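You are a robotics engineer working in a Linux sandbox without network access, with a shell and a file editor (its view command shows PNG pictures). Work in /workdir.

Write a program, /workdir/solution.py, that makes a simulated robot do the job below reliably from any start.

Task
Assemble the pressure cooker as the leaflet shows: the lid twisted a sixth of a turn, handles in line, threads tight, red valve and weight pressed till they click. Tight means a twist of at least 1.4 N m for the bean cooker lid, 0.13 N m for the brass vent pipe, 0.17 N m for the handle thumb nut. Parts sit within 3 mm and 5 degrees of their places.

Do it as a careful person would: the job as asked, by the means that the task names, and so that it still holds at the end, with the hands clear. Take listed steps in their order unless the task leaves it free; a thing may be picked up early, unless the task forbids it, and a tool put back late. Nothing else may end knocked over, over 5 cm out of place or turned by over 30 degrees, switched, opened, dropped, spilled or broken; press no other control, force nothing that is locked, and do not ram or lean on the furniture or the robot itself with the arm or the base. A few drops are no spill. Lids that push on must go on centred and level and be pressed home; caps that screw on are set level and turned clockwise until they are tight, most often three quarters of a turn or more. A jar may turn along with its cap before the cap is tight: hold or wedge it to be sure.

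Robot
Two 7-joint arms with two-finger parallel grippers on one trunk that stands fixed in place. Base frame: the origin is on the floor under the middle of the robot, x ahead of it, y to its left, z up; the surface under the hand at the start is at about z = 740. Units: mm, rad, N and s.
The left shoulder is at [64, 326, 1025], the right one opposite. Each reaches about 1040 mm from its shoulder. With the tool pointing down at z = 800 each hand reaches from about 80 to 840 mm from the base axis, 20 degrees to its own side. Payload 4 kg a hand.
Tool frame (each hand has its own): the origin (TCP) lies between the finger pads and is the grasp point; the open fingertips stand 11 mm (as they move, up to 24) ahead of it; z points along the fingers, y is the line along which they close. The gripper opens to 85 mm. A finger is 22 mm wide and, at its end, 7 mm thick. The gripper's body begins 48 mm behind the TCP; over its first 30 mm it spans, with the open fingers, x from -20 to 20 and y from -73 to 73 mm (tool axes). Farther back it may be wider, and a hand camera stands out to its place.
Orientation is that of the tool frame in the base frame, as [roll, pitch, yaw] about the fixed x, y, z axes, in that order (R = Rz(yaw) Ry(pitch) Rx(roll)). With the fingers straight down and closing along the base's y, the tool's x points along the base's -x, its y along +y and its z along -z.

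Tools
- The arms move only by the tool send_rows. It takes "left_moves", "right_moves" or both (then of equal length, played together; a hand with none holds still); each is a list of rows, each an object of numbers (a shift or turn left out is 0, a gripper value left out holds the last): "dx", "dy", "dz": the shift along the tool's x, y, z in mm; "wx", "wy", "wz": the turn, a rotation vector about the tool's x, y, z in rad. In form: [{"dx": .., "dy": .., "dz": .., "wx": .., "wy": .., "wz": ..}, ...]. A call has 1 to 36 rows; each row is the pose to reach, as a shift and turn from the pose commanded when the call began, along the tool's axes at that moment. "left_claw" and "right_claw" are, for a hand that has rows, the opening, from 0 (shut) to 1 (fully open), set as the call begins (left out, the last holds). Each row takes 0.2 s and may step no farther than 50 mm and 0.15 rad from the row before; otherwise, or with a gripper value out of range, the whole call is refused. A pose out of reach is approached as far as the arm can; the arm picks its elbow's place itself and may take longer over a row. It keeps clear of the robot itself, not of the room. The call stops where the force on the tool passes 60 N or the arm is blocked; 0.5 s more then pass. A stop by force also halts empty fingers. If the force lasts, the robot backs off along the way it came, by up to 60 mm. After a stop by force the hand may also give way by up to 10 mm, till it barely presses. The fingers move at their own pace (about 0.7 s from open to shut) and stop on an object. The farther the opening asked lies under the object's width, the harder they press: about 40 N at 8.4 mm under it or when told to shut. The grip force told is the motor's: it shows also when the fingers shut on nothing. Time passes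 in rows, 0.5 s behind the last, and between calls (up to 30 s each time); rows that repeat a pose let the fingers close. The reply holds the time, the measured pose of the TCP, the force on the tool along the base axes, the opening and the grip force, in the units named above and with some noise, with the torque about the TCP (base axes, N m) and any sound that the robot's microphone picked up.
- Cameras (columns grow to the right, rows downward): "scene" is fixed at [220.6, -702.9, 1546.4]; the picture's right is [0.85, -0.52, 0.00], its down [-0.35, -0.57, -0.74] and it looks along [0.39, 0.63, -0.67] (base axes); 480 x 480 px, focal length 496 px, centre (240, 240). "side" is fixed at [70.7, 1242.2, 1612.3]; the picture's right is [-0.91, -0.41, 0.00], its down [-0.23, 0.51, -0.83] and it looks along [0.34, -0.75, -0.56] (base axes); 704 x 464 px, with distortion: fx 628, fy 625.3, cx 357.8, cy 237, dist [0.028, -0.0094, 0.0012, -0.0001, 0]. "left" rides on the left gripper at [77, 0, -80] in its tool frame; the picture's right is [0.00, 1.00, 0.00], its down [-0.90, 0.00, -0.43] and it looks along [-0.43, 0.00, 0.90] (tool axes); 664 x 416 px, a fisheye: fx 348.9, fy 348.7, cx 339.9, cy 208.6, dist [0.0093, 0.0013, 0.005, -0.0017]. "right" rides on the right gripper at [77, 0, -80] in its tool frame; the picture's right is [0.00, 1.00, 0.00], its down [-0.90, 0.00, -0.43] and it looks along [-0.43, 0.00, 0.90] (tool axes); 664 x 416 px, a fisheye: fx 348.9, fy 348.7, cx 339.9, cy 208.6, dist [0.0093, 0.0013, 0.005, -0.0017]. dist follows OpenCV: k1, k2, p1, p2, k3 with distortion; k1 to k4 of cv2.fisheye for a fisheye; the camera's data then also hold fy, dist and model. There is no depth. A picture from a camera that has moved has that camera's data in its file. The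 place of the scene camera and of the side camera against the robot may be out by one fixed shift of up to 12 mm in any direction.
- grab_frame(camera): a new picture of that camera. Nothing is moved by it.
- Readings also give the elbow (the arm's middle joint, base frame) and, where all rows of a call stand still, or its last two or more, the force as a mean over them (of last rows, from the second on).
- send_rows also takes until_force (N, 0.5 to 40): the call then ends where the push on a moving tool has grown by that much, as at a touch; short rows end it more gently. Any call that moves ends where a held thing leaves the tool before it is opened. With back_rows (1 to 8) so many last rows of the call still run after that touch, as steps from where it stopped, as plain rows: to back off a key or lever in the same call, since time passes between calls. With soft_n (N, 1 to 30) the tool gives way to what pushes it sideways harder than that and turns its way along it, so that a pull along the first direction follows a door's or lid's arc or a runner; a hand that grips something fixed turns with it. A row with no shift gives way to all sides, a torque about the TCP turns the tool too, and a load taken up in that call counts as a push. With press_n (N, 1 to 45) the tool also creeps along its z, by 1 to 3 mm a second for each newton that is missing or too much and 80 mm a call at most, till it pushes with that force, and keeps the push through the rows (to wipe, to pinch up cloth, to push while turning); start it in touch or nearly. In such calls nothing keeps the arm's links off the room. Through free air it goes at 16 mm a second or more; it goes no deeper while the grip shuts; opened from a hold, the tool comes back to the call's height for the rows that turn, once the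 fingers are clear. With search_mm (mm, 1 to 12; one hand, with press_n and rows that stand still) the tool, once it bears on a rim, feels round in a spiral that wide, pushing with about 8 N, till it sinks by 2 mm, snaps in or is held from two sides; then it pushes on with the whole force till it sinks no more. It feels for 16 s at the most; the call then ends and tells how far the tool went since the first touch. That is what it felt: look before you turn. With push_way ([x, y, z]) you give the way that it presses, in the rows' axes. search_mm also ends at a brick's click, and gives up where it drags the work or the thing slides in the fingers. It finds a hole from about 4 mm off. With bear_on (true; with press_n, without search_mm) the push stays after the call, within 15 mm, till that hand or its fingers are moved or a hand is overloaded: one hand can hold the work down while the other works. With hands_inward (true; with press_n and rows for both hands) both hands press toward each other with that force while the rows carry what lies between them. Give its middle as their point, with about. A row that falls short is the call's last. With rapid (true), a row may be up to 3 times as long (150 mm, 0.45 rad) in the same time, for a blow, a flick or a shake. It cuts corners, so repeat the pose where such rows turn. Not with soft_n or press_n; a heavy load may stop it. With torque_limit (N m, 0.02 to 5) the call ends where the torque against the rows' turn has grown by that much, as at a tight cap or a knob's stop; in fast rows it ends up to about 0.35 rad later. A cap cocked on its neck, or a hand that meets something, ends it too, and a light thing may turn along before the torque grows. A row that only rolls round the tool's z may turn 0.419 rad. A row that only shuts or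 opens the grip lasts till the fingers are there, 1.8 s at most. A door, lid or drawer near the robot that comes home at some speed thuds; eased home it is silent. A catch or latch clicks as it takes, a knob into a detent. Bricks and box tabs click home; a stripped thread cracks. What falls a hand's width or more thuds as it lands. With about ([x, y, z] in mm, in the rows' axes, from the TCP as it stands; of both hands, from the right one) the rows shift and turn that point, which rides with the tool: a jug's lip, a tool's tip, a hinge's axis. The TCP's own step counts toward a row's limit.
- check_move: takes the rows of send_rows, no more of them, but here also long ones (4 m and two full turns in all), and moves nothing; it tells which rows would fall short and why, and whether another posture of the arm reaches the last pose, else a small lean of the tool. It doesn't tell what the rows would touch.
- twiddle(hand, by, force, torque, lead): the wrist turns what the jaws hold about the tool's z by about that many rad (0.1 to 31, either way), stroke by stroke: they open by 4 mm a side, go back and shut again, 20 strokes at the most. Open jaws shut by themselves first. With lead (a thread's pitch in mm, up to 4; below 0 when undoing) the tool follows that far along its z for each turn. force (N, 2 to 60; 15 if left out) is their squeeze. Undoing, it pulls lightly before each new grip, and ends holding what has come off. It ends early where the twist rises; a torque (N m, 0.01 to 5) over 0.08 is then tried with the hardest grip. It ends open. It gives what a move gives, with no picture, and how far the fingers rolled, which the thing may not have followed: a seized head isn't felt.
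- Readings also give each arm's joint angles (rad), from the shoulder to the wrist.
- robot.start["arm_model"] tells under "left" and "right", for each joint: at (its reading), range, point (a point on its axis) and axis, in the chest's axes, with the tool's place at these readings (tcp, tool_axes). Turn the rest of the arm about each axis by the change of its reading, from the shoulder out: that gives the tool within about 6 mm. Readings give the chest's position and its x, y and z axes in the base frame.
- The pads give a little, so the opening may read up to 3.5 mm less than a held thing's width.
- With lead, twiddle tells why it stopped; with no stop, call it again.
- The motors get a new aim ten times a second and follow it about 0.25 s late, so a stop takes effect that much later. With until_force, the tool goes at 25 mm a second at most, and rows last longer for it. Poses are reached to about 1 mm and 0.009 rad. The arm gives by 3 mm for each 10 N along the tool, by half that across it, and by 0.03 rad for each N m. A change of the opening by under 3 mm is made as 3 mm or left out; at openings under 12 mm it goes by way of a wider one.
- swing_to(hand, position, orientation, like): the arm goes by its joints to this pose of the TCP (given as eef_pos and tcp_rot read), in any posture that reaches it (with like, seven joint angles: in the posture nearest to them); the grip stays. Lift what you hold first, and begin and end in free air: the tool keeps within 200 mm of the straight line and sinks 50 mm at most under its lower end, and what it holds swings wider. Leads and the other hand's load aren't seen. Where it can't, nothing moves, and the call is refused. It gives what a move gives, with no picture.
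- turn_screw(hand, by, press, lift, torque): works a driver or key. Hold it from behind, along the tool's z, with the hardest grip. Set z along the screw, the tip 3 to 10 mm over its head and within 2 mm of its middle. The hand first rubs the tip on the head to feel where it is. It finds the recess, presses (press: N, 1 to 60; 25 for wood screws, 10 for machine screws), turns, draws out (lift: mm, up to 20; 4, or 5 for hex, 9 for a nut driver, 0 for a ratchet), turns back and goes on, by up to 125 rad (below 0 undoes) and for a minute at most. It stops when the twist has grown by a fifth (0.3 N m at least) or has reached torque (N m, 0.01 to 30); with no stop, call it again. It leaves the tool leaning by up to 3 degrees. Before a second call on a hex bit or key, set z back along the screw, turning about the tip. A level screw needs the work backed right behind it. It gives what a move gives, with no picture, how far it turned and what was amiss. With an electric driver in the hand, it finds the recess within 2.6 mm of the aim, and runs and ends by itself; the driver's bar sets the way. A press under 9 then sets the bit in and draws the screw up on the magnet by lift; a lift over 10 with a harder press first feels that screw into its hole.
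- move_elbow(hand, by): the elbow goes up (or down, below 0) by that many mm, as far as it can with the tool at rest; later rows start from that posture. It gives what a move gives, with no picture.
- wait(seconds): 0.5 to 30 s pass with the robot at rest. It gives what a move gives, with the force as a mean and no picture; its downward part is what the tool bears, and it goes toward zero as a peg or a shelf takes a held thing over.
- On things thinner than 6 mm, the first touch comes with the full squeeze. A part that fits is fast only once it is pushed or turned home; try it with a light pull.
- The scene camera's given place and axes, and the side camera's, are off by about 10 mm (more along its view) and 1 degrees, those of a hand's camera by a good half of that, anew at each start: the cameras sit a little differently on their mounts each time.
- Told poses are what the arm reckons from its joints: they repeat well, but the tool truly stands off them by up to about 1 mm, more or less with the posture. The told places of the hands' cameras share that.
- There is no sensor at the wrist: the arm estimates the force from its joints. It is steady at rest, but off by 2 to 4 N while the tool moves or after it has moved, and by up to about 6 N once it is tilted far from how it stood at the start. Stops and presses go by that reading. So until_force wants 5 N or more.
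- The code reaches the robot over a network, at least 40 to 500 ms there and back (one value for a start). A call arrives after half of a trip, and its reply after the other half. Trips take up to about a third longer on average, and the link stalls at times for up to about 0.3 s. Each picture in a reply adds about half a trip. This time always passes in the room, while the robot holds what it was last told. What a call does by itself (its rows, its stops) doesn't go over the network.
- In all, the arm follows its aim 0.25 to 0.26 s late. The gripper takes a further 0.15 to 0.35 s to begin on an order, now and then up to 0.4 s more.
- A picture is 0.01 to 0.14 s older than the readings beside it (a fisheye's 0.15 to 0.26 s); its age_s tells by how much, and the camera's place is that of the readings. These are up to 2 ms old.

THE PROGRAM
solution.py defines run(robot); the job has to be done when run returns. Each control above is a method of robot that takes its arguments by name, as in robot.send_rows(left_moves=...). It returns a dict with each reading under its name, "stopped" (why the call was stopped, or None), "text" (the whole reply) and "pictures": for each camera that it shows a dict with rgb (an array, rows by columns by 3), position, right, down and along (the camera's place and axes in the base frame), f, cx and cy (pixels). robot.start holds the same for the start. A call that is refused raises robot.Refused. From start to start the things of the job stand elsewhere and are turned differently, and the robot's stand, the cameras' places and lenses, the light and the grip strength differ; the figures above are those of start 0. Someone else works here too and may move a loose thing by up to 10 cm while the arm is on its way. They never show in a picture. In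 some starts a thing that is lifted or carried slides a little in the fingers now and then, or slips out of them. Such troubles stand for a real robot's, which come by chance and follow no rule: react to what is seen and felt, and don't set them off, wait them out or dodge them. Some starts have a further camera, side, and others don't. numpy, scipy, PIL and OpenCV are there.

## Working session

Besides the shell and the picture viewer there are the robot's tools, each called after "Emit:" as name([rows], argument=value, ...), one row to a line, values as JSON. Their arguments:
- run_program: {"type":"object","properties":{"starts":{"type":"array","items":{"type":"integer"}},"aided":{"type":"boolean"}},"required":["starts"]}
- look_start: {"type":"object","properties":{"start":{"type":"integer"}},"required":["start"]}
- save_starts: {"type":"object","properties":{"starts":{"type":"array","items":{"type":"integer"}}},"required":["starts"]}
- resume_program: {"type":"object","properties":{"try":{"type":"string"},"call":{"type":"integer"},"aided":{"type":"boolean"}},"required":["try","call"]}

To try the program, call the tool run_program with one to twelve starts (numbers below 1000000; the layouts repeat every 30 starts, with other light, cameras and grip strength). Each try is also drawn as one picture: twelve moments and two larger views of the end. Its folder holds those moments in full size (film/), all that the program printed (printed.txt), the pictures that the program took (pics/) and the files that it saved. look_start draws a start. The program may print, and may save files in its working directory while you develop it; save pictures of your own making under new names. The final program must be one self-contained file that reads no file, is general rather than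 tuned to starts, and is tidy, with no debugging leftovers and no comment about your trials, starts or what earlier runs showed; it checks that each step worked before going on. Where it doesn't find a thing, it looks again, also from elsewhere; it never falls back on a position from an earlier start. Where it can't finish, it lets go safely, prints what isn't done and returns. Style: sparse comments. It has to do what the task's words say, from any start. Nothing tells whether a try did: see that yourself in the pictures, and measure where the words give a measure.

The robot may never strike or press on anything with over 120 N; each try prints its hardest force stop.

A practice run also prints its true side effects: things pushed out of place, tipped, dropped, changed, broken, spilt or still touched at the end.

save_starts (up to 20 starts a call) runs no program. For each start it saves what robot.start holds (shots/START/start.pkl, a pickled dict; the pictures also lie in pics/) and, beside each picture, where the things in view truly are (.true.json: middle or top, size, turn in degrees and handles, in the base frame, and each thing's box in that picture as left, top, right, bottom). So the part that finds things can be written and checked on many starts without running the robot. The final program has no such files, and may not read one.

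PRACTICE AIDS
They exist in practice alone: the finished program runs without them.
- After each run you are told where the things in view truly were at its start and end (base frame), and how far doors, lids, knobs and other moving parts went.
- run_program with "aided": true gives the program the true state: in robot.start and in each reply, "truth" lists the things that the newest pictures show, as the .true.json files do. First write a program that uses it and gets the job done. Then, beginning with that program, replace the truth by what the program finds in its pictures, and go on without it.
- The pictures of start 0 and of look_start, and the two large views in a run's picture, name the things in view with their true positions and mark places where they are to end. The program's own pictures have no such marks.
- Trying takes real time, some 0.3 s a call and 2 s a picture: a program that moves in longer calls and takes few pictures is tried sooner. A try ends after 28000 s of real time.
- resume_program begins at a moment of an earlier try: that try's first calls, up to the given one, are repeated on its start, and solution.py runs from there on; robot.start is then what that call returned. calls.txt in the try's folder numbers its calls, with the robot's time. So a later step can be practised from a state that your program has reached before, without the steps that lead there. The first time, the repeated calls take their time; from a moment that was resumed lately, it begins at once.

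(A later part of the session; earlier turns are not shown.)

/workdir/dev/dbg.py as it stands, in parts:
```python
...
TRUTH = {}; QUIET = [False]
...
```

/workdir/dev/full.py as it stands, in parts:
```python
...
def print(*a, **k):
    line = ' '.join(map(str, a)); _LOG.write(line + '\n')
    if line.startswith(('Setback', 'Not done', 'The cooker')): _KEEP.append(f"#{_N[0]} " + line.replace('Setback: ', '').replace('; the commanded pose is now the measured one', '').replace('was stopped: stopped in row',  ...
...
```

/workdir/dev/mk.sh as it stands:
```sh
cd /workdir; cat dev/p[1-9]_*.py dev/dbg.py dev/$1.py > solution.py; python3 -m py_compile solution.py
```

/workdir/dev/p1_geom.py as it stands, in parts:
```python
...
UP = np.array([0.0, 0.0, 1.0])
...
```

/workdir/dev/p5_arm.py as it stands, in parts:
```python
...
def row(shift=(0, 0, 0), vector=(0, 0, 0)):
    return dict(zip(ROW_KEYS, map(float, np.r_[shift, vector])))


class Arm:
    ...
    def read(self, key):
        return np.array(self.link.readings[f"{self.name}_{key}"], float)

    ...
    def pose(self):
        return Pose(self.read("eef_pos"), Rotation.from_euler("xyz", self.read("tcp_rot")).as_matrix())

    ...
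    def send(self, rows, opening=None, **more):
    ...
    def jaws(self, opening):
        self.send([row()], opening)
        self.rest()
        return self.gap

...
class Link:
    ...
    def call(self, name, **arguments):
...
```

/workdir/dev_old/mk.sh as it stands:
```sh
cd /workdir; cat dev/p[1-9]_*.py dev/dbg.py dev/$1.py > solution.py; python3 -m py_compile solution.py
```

View /workdir/runs/042_start7/film.png

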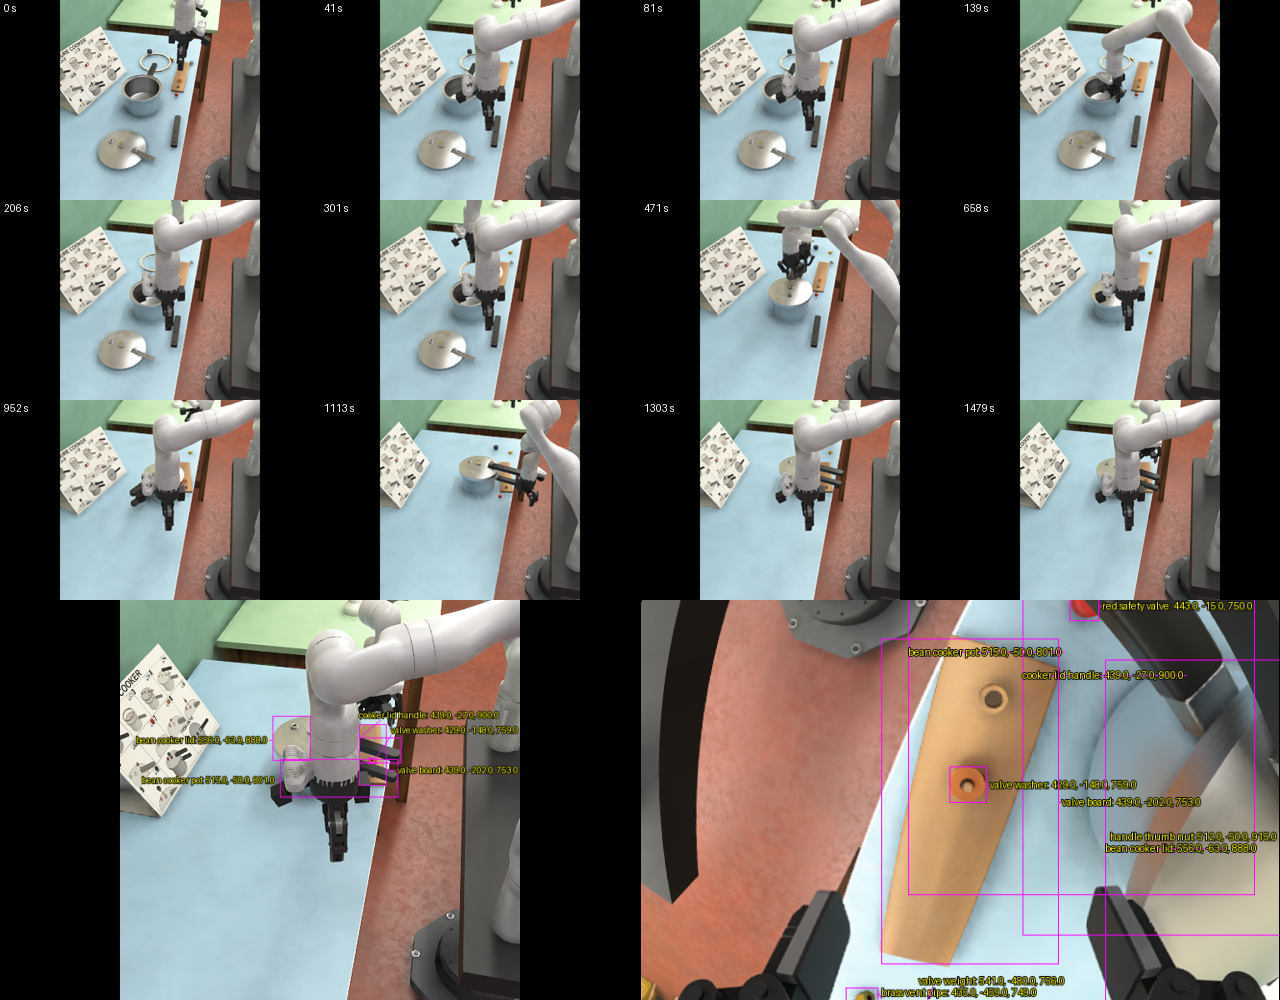

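```bash
cd /workdir && W=260 dev/L 042 7 306 322; S=1 dev/L 042 4 205 600; grep twid runs/042_start4/log.txt | sed 's/{.stopped.*//' | cut -c1-260
```

```text
  #306 678.4 send r  p[563.7,30.2,980.4] F[-0.7,0.0,-0.4] M[-0.03,-0.05,0.12] g24.8/34.4 
  #307 look right
  #308 682.8 send r  p[563.8,30.0,980.4] F[-1.1,-0.2,-0.5] M[-0.01,-0.2,0.06] g24.8/34.0 
  #309 look right
   examine lid: [565.  105.6 855.8] yaw -90.9 tilt 0.0 err [-0.5  0.6  0.8] 0.1 [#309 t682.8]
  #310 688.7 send r  p[563.6,30.3,962.8] F[0.2,-1.0,1.0] M[0.17,0.03,-0.07] g24.8/34.1 
  #311 look right
   load [ 0.3  0.  26.2] yaw -44.8 tilt 179.8 err [-0.2 -0.5  0.5] [#311 t688.7]
  #312 690.2 send r  p[563.6,30.1,960.2] F[-0.2,-0.8,1.6] M[0.17,-0.02,0.12] g24.8/33.8 
  #313 691.6 send r  p[563.7,30.9,955.0] F[0.1,0.6,0.7] M[-0.04,-0.1,0.07] g24.8/34.3 
  #314 692.9 send r  p[563.6,30.9,951.1] F[0.3,0.8,0.4] M[-0.1,0.06,0.09] g24.8/33.7 
  #315 695.0 send r {'until_force': 6} p[563.8,30.0,941.4] F[0.7,0.4,0.2] M[-0.17,0.06,0.15] g24.8/33.6 row 7: FORCE; 
   feel -> 6.0 [#315 t695.0]
== screw right [#315 t695.0]
  #316 758.1 twid r {'by': 20,'force': 15,'torque': 0.26,'lead': 1.0} p[564.1,30.6,939.5] F[-1.6,-1.5,0.4] M[0.17,-0.23,0.1] g38.1/0.0 fingers rolled: 15.533 | strokes: 6
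  #317 830.7 twid r {'by': 20,'force': 15,'torque': 0.26,'lead': 1.0} p[563.4,31.6,938.6] F[-0.5,-0.2,1.2] M[0.09,-0.14,-0.03] g37.6/0.0 fingers rolled: 15.708 | strokes: 6
  #318 902.8 twid r {'by': 20,'force': 15,'torque': 0.26,'lead': 1.0} p[565.9,26.9,936.3] F[-0.6,-0.1,0.4] M[0.15,0.0,0.01] g38.1/0.1 fingers rolled: 9.46 | strokes: 8 | stopped: the twist at the wrist rose to the torque asked for
  #319 904.2 send r {'claw': 0.48} p[565.9,26.9,936.3] F[-0.6,-0.1,0.5] M[0.14,-0.01,0.02] g40.8/0.1 
  #320 905.2 send r  p[565.8,26.9,936.3] F[-0.6,0.0,0.5] M[0.13,0.0,0.02] g40.8/0.1 
  #321 907.3 send r  p[565.6,26.8,986.6] F[-0.7,-0.9,0.2] M[0.0,-0.17,0.01] g40.8/0.1 
  #322 911.8 send r {'claw': 1.0} p[564.0,31.2,991.2] F[-0.3,-0.3,-1.0] M[0.18,0.0,0.03] g85.2/0.1 
   examine lid: [594.8  42.4 856.3] yaw -88.6 tilt 0.0 err [-0.7 -0.6  1.3] 0.4 [#206 t429.0]
   miss handle 0.9 -0.2
== mount nut [#206 t429.0]
   miss nut 198.2 -169.4
== insert nut [#206 t429.0]
   examine nut: [ 411.2 -103.   739.7] yaw 44.5 tilt 0.0 err [ 0.2 -1.  -0.4] [#215 t452.8]
   grip nut right [ 411.2 -103.   766.3] yaw 74.5 tilt 180.0 w24.4 o40.4 final True gap 24.4 held [-0.   0.  26.9] yaw 30.0 tilt 179.9 [#222 t467.3]
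   examine lid: [595.1  42.1 855. ] yaw -88.5 tilt 0.0 err [-0.4 -0.9  0. ] 0.5 [#229 t481.5]
   load [-0.  -0.  26.7] yaw 30.0 tilt 179.9 err [ 0.4 -1.1 -0.7] [#231 t487.6]
   feel -> 6.7 [#235 t493.7]
== screw right [#235 t493.7]
   examine lid: NONE leads ['[610.1  43.  854.8] yaw -101.3 tilt 0.0'] guess [595.1  42.1 855. ] yaw -88.5 tilt 0.0 true c[604.0, 15.0, 888.0] s[272.0, 214.0, 66.0] yaw -
   examine lid: [610.2  43.  855. ] yaw -101.3 tilt 0.0 err [ 0.7 -0.4 -0. ] -0.3 [#253 t705.9]
   miss nut 0.4 0.4
== mount valve [#253 t705.9]
   miss valve 270.5 -145.3
== insert valve [#253 t705.9]
   examine valve: [ 736.4 -146.9  740.4] yaw 151.1 tilt 0.0 err [ 0.4 -0.9  0.5] [#259 t720.1]
   grip valve right [ 729.4 -148.9  775.1] yaw 16.1 tilt 160.0 w17.5 o33.5 final True gap 17.9 held [-5.7  0.  35.4] yaw -133.2 tilt 159.8 [#265 t732.7]
   examine lid: [610.5  42.8 855.4] yaw -101.3 tilt 0.0 err [ 0.9 -0.6  0.4] -0.3 [#273 t750.4]
   load [-5.6  0.  35.1] yaw -133.2 tilt 159.8 err [ 1.1 -1.2  0.5] [#275 t756.1]
   feel -> 7.7 [#279 t761.8]
== press right [#279 t761.8]
Setback: the valve is not held as it was taken.
== recover  [#286 t773.2]
== put right [#289 t778.1]
== mount valve [#297 t796.4]
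   miss valve 190.1 -146.9
== insert valve [#297 t796.4]
   examine valve: [433.8 136.6 749.7] yaw -94.4 tilt 92.9 err [1.4 0.7 0.1] [#304 t812.2]
   grip valve left [444.2 143.6 767.5] yaw 33.9 tilt 180.0 w17.5 o33.5 final False gap 17.7 held [-12.8   0.   17.8] yaw 129.4 tilt 86.8 [#310 t822.6]
== put left [#311 t824.7]
   examine valve: [556.6 230.1 750.2] yaw -88.0 tilt 92.9 err [ 0.7 -0.7  0.6] [#323 t848.8]
   grip valve left [556.7 254.3 766.2] yaw 90.0 tilt 145.0 w17.5 o33.5 final False gap 17.9 held [-10.1   0.   27.6] yaw 0.3 tilt 122.3 [#330 t866.0]
== put left [#331 t868.0]
   examine valve: [555.  254.1 740.7] yaw 20.6 tilt 0.0 err [ 0.  -0.9  0.8] [#344 t897.7]
   grip valve left [555.  254.1 774.5] yaw -9.4 tilt 180.0 w17.5 o33.5 final True gap 17.7 held [ 0.  0. 34.] yaw -30.2 tilt 179.8 [#350 t909.8]
   examine lid: [609.5  42.9 856.4] yaw -101.3 tilt 0.0 err [-0.1 -0.6  1.4] -0.3 [#357 t925.2]
   load [ 0.   0.  33.8] yaw -30.2 tilt 179.8 err [ 0.1 -1.   0.5] [#359 t931.4]
   feel -> 7.5 [#363 t937.3]
== press left [#363 t937.3]
   examine lid: [609.4  42.9 856.6] yaw -101.1 tilt 0.0 err [-0.1 -0.5  1.6] -0.1 [#376 t962.3]
   miss valve 0.4 0.2
== mount washer [#376 t962.3]
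   miss washer 304.4 -139.3
== insert washer [#376 t962.3]
   examine washer: [ 458.6 -221.3  758. ] yaw -151.7 tilt 0.0 err [-0.4 -1.3  0.4] [#385 t987.8]
   grip washer right [ 458.6 -221.3  777.2] yaw -1.7 tilt 180.0 w22.4 o38.4 final True gap 22.8 held [-0.   0.  19.1] yaw 149.8 tilt 179.9 [#391 t1000.4]
   examine lid: [610.2  43.  855.3] yaw -101.2 tilt 0.0 err [ 0.6 -0.4  0.3] -0.2 [#398 t1016.0]
   load [-0.   0.  15.7] yaw 149.8 tilt 179.9 err [ 0.5 -0.8 -1.3] [#400 t1023.6]
   load [-0.   0.  15.7] yaw 149.8 tilt 179.8 err [-0.2 -0.5 -1.2] [#402 t1025.5]
   feel -> 8.6 [#416 t1045.8]
   examine lid: [610.   43.1 855. ] yaw -101.2 tilt 0.0 err [ 0.4 -0.4  0. ] -0.2 [#425 t1063.5]
   miss washer 0.2 -0.7
== mount pipe [#425 t1063.5]
   miss pipe inf -150.4
== insert pipe [#425 t1063.5]
   examine pipe: [ 580.8 -419.9  748.9] yaw 48.1 tilt 89.8 err [-3.3 -1.9 -1.1] [#431 t1080.3]
   grip pipe right [ 587.1 -398.3  765.7] yaw 73.6 tilt 150.0 w19 o35 final False gap 22.1 held [-11.3   0.   26.5] yaw 0.3 tilt 120.3 [#438 t1096.6]
== put right [#439 t1098.6]
   examine pipe: [ 584.6 -420.5  739.1] yaw 0.5 tilt 0.0 err [-0.4 -1.5 -0.9] [#451 t1124.6]
   grip pipe right [ 584.6 -420.5  765.9] yaw -14.5 tilt 180.0 w19 o35 final True gap 19.1 held [ 0.1  0.  27.3] yaw -14.8 tilt 179.9 [#457 t1136.6]
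Setback: the right arm was stopped: row 13: the held thing left the tool; the commanded pose is now the measured one.
== recover  [#459 t1142.0]
== mount pipe [#466 t1153.6]
   miss pipe 275.0 -159.3
== insert pipe [#466 t1153.6]
   examine pipe: NONE leads ['[ 592.2 -278.1  739.3] yaw 3.3 tilt 2.4'] guess [ 594.7 -231.5  740. ] yaw -16.7 tilt 0.0 true c[592.0, -278.0, 758.0] s[19.0, 22.0, 36.0] y
   examine pipe: [ 592.4 -278.3  738.8] yaw 3.3 tilt 0.0 err [ 0.4 -0.3 -1.2] [#478 t1183.7]
   grip pipe right [ 592.4 -278.3  765.6] yaw 18.3 tilt 180.0 w19 o35 final True gap 19.1 held [-0.1  0.  27.1] yaw 15.1 tilt 179.9 [#484 t1195.4]
   examine lid: [610.1  42.9 855.4] yaw -101.2 tilt 0.0 err [ 0.5 -0.5  0.4] -0.2 [#492 t1212.5]
   load [-0.1 -0.  27.3] yaw 15.1 tilt 179.8 err [-0.5 -1.6 -1.5] [#494 t1220.5]
   feel -> 3.9 [#508 t1240.4]
== screw right [#508 t1240.4]
   examine lid: [611.3  42.9 855.4] yaw -102.5 tilt 0.0 err [ 0.7 -1.3  0.4] 0.5 [#519 t1381.8]
   miss pipe 0.1 -0.3
== mount weight [#519 t1381.8]
   miss weight 226.7 -173.2
== insert weight [#519 t1381.8]
   examine weight: [401.5 -39.8 739.8] yaw 1.1 tilt 0.0 err [ 0.5 -0.8 -0.2] [#525 t1398.6]
   grip weight right [401.5 -39.8 772.3] yaw 46.1 tilt 180.0 w31.6 o47.6 final True gap 31.5 held [-0.1  0.  33. ] yaw 45.1 tilt 179.9 [#531 t1411.6]
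   examine lid: [611.1  43.1 855.4] yaw -102.5 tilt 0.0 err [ 0.6 -1.1  0.4] 0.5 [#538 t1426.2]
   load [-0.1 -0.  31.8] yaw 45.1 tilt 179.9 err [ 1.8 -0.9  0.7] [#540 t1434.5]
   feel -> 2.3 [#544 t1443.2]
== press right [#544 t1443.2]
   examine lid: [611.1  43.2 855.1] yaw -102.5 tilt 0.0 err [ 0.6 -1.1  0.1] 0.5 [#556 t1466.4]
   miss weight 0.1 0.2
== recover  [#556 t1466.4]
The cooker is assembled.
  #236 557.1 twid r {'by': 20,'force': 15,'torque': 0.26,'lead': 1.0} p[596.6,-32.9,939.9] F[-0.4,-0.2,0.1] M[-0.1,-0.19,0.06] g36.1/0.1 fingers rolled: 15.533 | strokes: 6
  #237 628.4 twid r {'by': 20,'force': 15,'torque': 0.26,'lead': 1.0} p[596.5,-32.1,937.5] F[-0.6,-2.2,-2.1] M[0.12,-0.26,-0.07] g36.1/0.0 fingers rolled: 15.882 | strokes: 6
  #238 676.1 twid r {'by': 20,'force': 15,'torque': 0.26,'lead': 1.0} p[595.5,-32.2,936.5] F[1.7,-0.5,-1.9] M[-0.04,0.22,0.12] g36.1/0.0 fingers rolled: 5.62 | strokes: 5 | stopped: the twist at the wrist rose to the torque asked for
  #509 1302.1 twid r {'by': 20,'force': 15,'torque': 0.2,'lead': 1.0} p[611.4,42.9,928.7] F[0.9,-0.1,-1.0] M[-0.06,0.09,0.19] g29.2/0.0 stops so far: 1 | fingers rolled: 15.359 | strokes: 6
  #510 1364.3 twid r {'by': 20,'force': 15,'torque': 0.2,'lead': 1.0} p[611.4,43.1,928.5] F[0.0,0.7,-1.8] M[-0.18,-0.19,0.02] g29.2/0.1 stops so far: 1 | fingers rolled: 9.652 | strokes: 6 | stopped: the twist at the wrist rose to the torque asked for
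```

```bash
cd /workdir && dev/L 042 4 279 286; dev/L 042 4 363 368;  dev/L 042 4 544 548; dev/L 042 4 400 417 | grep -E 'until|load'; dev/L 042 4 494 508 | grep -E 'until|load'; sed -n '317,318p' runs/042_start7/calls.txt; cat dev/x0.py | head -30
```

```text
  #279 761.8 send r {'until_force': 6} p[616.2,93.7,929.5] F[1.1,0.6,-0.6] M[-0.3,0.23,0.04] g17.9/43.8 row 6: FORCE; 
   feel -> 7.7 [#279 t761.8]
== press right [#279 t761.8]
  #280 763.6 send r {'press_n': 12} p[615.4,93.3,928.1] F[-3.1,-2.2,11.9] M[-0.24,0.06,0.11] g17.9/44.7 
  #281 765.5 send r {'press_n': 20} p[617.3,94.0,925.6] F[-1.3,-2.1,18.4] M[-0.29,0.06,0.01] g17.7/44.2 
  #282 767.3 send r {'press_n': 30} p[618.8,95.2,920.5] F[-0.8,-3.1,26.5] M[-0.17,0.05,0.33] g17.7/43.8 
  #283 769.1 send r {'press_n': 38} p[618.7,95.1,920.4] F[-4.9,-5.9,37.7] M[-0.28,0.21,0.32] g17.7/43.9 
  #284 771.4 send r {'press_n': 45} p[618.5,95.2,920.6] F[-1.6,-1.6,1.8] M[-0.27,0.16,0.22] g17.7/43.6 stops so far: 1 | row 6: the arm was blocked; the commanded pose is
  #285 773.2 send r {'press_n': 2} p[618.5,95.2,920.6] F[-1.3,-1.9,1.6] M[-0.26,0.19,0.23] g17.7/44.0 stops so far: 1
  #286 look right
Setback: the valve is not held as it was taken.
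== recover  [#286 t773.2]
  #363 937.3 send l {'until_force': 6} p[620.6,97.4,929.2] F[-0.3,0.5,0.4] M[-0.05,0.05,0.02] g17.7/43.4 stops so far: 1 | row 7: FORCE; 
   feel -> 7.5 [#363 t937.3]
== press left [#363 t937.3]
  #364 939.1 send l {'press_n': 12} p[620.6,96.8,928.2] F[-4.1,2.6,11.7] M[-0.06,0.09,0.07] g17.7/43.8 stops so far: 1
  #365 940.9 send l {'press_n': 20} p[620.2,97.4,926.2] F[-6.6,4.0,20.4] M[-0.08,0.2,0.03] g17.7/44.3 stops so far: 1
  #366 942.8 send l {'press_n': 30} p[620.6,96.9,920.4] F[-9.2,5.1,28.4] M[-0.02,0.21,-0.02] g17.7/43.1 heard: snap | stops so far: 1
  #367 944.6 send l {'press_n': 2} p[620.8,96.8,920.5] F[-1.4,1.5,2.9] M[-0.12,-0.02,-0.06] g17.7/43.7 stops so far: 1
  #368 946.0 send l {'claw': 0.39} p[620.9,97.1,919.2] F[-0.8,1.9,0.9] M[-0.3,0.01,-0.01] g33.1/0.0 stops so far: 1
  #544 1443.2 send r {'until_force': 6} p[611.4,43.5,947.9] F[0.9,-0.8,-0.9] M[0.02,0.05,0.25] g31.5/44.3 stops so far: 1 | row 20: FORCE; 
   feel -> 2.3 [#544 t1443.2]
== press right [#544 t1443.2]
  #545 1445.0 send r {'press_n': 12} p[612.0,43.8,947.5] F[-1.0,-2.6,10.6] M[0.0,0.09,0.25] g31.5/43.8 stops so far: 1
  #546 1446.8 send r {'press_n': 20} p[612.3,43.8,944.2] F[-5.0,-5.4,16.7] M[0.23,-0.22,0.41] g31.5/44.2 heard: snap | stops so far: 1
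  #547 1448.7 send r {'press_n': 2} p[612.3,43.9,944.2] F[-0.6,-3.1,1.0] M[0.36,-0.38,0.4] g31.5/43.8 stops so far: 1
  #548 1450.3 send r {'claw': 0.56} p[612.3,43.9,944.2] F[-1.0,-2.0,-2.6] M[0.28,-0.31,0.37] g47.1/0.0 stops so far: 1
   load [-0.   0.  15.7] yaw 149.8 tilt 179.9 err [ 0.5 -0.8 -1.3] [#400 t1023.6]
   load [-0.   0.  15.7] yaw 149.8 tilt 179.8 err [-0.2 -0.5 -1.2] [#402 t1025.5]
  #406 1031.8 send r {'until_force': 6} p[610.2,42.8,921.1] F[1.3,-1.2,-0.6] M[0.2,0.14,0.11] g21.2/43.4 stops so far: 1 | row 9: FORCE; 
  #411 1038.3 send r {'until_force': 6} p[607.8,46.2,925.0] F[0.7,-1.9,-0.5] M[0.04,0.05,0.29] g21.2/43.8 stops so far: 1 | row 5: FORCE; 
  #416 1045.8 send r {'until_force': 6} p[610.0,42.9,921.1] F[0.7,-0.3,-0.8] M[-0.17,0.03,0.14] g21.2/43.2 stops so far: 1 | row 9: FORCE; 
   load [-0.1 -0.  27.3] yaw 15.1 tilt 179.8 err [-0.5 -1.6 -1.5] [#494 t1220.5]
  #498 1226.3 send r {'until_force': 6} p[610.1,43.2,935.0] F[-0.1,-0.7,-2.8] M[-0.15,0.11,0.28] g19.1/44.2 stops so far: 1 | row 7: FORCE; 
  #503 1233.4 send r {'until_force': 6} p[607.9,46.4,936.3] F[2.0,1.3,-2.8] M[-0.45,0.29,-0.05] g19.1/43.6 stops so far: 1 | row 8: FORCE; 
  #508 1240.4 send r {'until_force': 6} p[610.2,42.7,931.0] F[2.2,-1.3,-0.7] M[0.04,0.24,0.03] g19.1/44.0 stops so far: 1 | row 7: FORCE; 
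317 830.7 s twiddle
318 902.8 s twiddle


def arms(robot, cal=True):
    link = Link(robot)
    L, R = Arm(link, 'left'), Arm(link, 'right')
    for a in (L, R) if cal else ():
        p = np.array([450, a.side*420, 1080.])
        a.swing(hand(p, a.bearing(p)))
        a.calibrate()
    if not cal:
        for a in (L, R): a.mount = Pose(*MOUNTS[a.name])
    return link, L, R

def either(a, p, yaw, pitch=0):
    ys = sorted([yaw, yaw+math.pi], key=lambda y: abs(wrap(y - a.bearing(p))))
    return hand(p, ys[0], pitch)

def park(a):
    a.move(Pose(at(a.pose.p, max(a.pose.p[2], 1000)), a.pose.R), hand([450, a.side*420, 1050], 0))

def tp(*names):
    for n in names: print('TRUE', n, TRUTH[n]['centre'], TRUTH[n]['yaw'], TRUTH[n]['tilt'], TRUTH[n]['foot_top_z'])

def seeall(link):
    link.call('grab_frame', camera='scene')

MOUNTS = {'left': ([76.83304818128964, 0.6993310575991698, -85.01452768594683], [[-0.002885427300937916, -0.9043199346110156, -0.426845557754112], [0.9999837526035511, -0.00470779636184077, 0.003214215664007188], [-0.004916181262963394, -0.4268293482394847, 0.9043188257706712]]), 'right': ([73.8422696969674, 3.0562170805877775, -66.07118767088339], [[0.010532651058686603, -0.905209549047985, -0.4248349509798126], [0.9999383938691476, 0.00804632114324443, 0.007646252837116683], [-0.0035031026341351967, -0.4248893138552717, 0.9052385316829654]])}

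def do_ring(link, L, R):
    seeall(link)
```

```bash
cd /workdir/dev && cat > e1.py <<'E'

def run(robot):
    QUIET[0] = True
    link = Link(robot); R = Arm(link, 'right')
    def st(tag):
        link.call('grab_frame', camera='right')
        print(tag, 'yaw %.2f j7 %.2f' % (R.pose.yaw, R.read('joint angles')[6]), 'pot', TRUTH['lid']['centre'], TRUTH['lid']['yaw'], 'nut', TRUTH['nut']['yaw'], TRUTH['nut']['foot_top_z'])
    st('start')
    r = link.call('twiddle', hand='right', by=12, force=15, torque=0.08, lead=1.0); R.aim = R.pose
    print(r['stopped'], r['fingers rolled'], r['strokes']); st('tw')
    R.send([row(vector=-UP*0.4), row(vector=-UP*0.8)] + [row(vector=-UP*1.0)]*3)
    R.jaws(0); print('M0', R.read('moment')[2], R.gap)
    for k in range(5):
        out = []
        for j in range(6):
            R.send([row(vector=UP*0.05)]*5); out.append(R.read('moment')[2])
            if 'crack' in link.readings['text']: out.append('CRACK')
        print(out); st('s')
    R.jaws(40); print('M1', R.read('moment')[2])
    out = []
    for j in range(6):
        R.send([row(vector=UP*0.05)]*5); out.append(R.read('moment')[2])
    print('free', out)
E
sh mk.sh e1
```

```text
(no output)
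```

Emit:
resume_program(try="042_start7", call=317, aided=true)

```text
start 7: the program ran to its end; ended at 945 s after 49 calls; force stops 0; side effects: none; picture: runs/043_start7/film.png
truly, at the start (base frame, mm): bean cooker pot middle [621.0, 5.0, 801.0], turned -93.0 degrees; cooker sealing ring middle [642.0, -308.0, 745.0], turned -88.0 degrees; cooker lid handle middle [426.0, 226.0, 749.0], turned -87.0 degrees; valve washer middle [465.0, -145.0, 759.0], turned -90.0 degrees; bean cooker lid middle [615.0, 388.0, 773.0], turned 165.0 degrees; handle thumb nut middle [418.0, -344.0, 751.0], turned 5.0 degrees; red safety valve middle [464.0, -25.0, 750.0], turned 119.0 degrees; brass vent pipe middle [540.0, -347.0, 748.0], turned 128.0 degrees; valve weight middle [696.0, -383.0, 766.0], turned -62.0 degrees; valve board middle [465.0, -200.0, 753.0], turned -90.0 degrees
truly, at the end (base frame, mm): bean cooker pot middle [566.0, 33.0, 801.0], turned -143.0 degrees; cooker sealing ring middle [623.0, 75.0, 862.0], turned -96.0 degrees; cooker lid handle middle [503.0, -16.0, 900.0], turned -143.0 degrees; valve washer middle [465.0, -145.0, 759.0], turned -90.0 degrees; bean cooker lid middle [600.0, 58.0, 888.0], turned -143.0 degrees; handle thumb nut middle [563.0, 30.0, 915.0], turned -36.0 degrees; red safety valve middle [464.0, -25.0, 750.0], turned 119.0 degrees; brass vent pipe middle [435.0, -459.0, 749.0], turned -120.0 degrees; valve weight middle [541.0, -480.0, 756.0], turned -88.0 degrees; valve board middle [465.0, -200.0, 753.0], turned -90.0 degrees; pressure cooker leaflet middle [950.0, -13.0, 873.0], turned -109.0 degrees
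start yaw -2.47 j7 -2.88 pot [564.0, 76.0, 888.0] -91.0 nut 26.0 [910.0, 922.0]
the twist at the wrist rose to the torque asked for 5.62 4
tw yaw -1.45 j7 -1.94 pot [564.0, 77.0, 888.0] -91.0 nut 26.0 [909.0, 921.0]
M0 0.09 24.8
[np.float64(0.26), np.float64(0.17), np.float64(0.2), np.float64(0.28), np.float64(0.09), np.float64(0.0)]
s yaw -0.74 j7 -1.48 pot [564.0, 76.0, 888.0] -92.0 nut 20.0 [909.0, 921.0]
[np.float64(0.17), np.float64(0.13), np.float64(0.23), np.float64(0.53), np.float64(0.26), np.float64(0.19)]
s yaw -1.04 j7 -1.75 pot [567.0, 76.0, 888.0] -95.0 nut 14.0 [909.0, 921.0]
[np.float64(0.16), np.float64(0.16), np.float64(0.04), np.float64(0.25), np.float64(0.38), np.float64(0.1)]
s yaw -1.34 j7 -2.02 pot [578.0, 74.0, 888.0] -110.0 nut -2.0 [909.0, 921.0]
[np.float64(0.38), np.float64(-0.08), np.float64(0.25), np.float64(0.17), np.float64(0.21), np.float64(0.21)]
s yaw -1.64 j7 -2.29 pot [590.0, 68.0, 888.0] -126.0 nut -18.0 [909.0, 921.0]
[np.float64(0.14), np.float64(0.05), np.float64(0.11), np.float64(0.17), np.float64(0.18), np.float64(0.11)]
s yaw -1.94 j7 -2.57 pot [600.0, 58.0, 888.0] -142.0 nut -36.0 [909.0, 921.0]
M1 0.1
free [np.float64(0.01), np.float64(0.11), np.float64(-0.03), np.float64(0.05), np.float64(0.06), np.float64(0.02)]
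```

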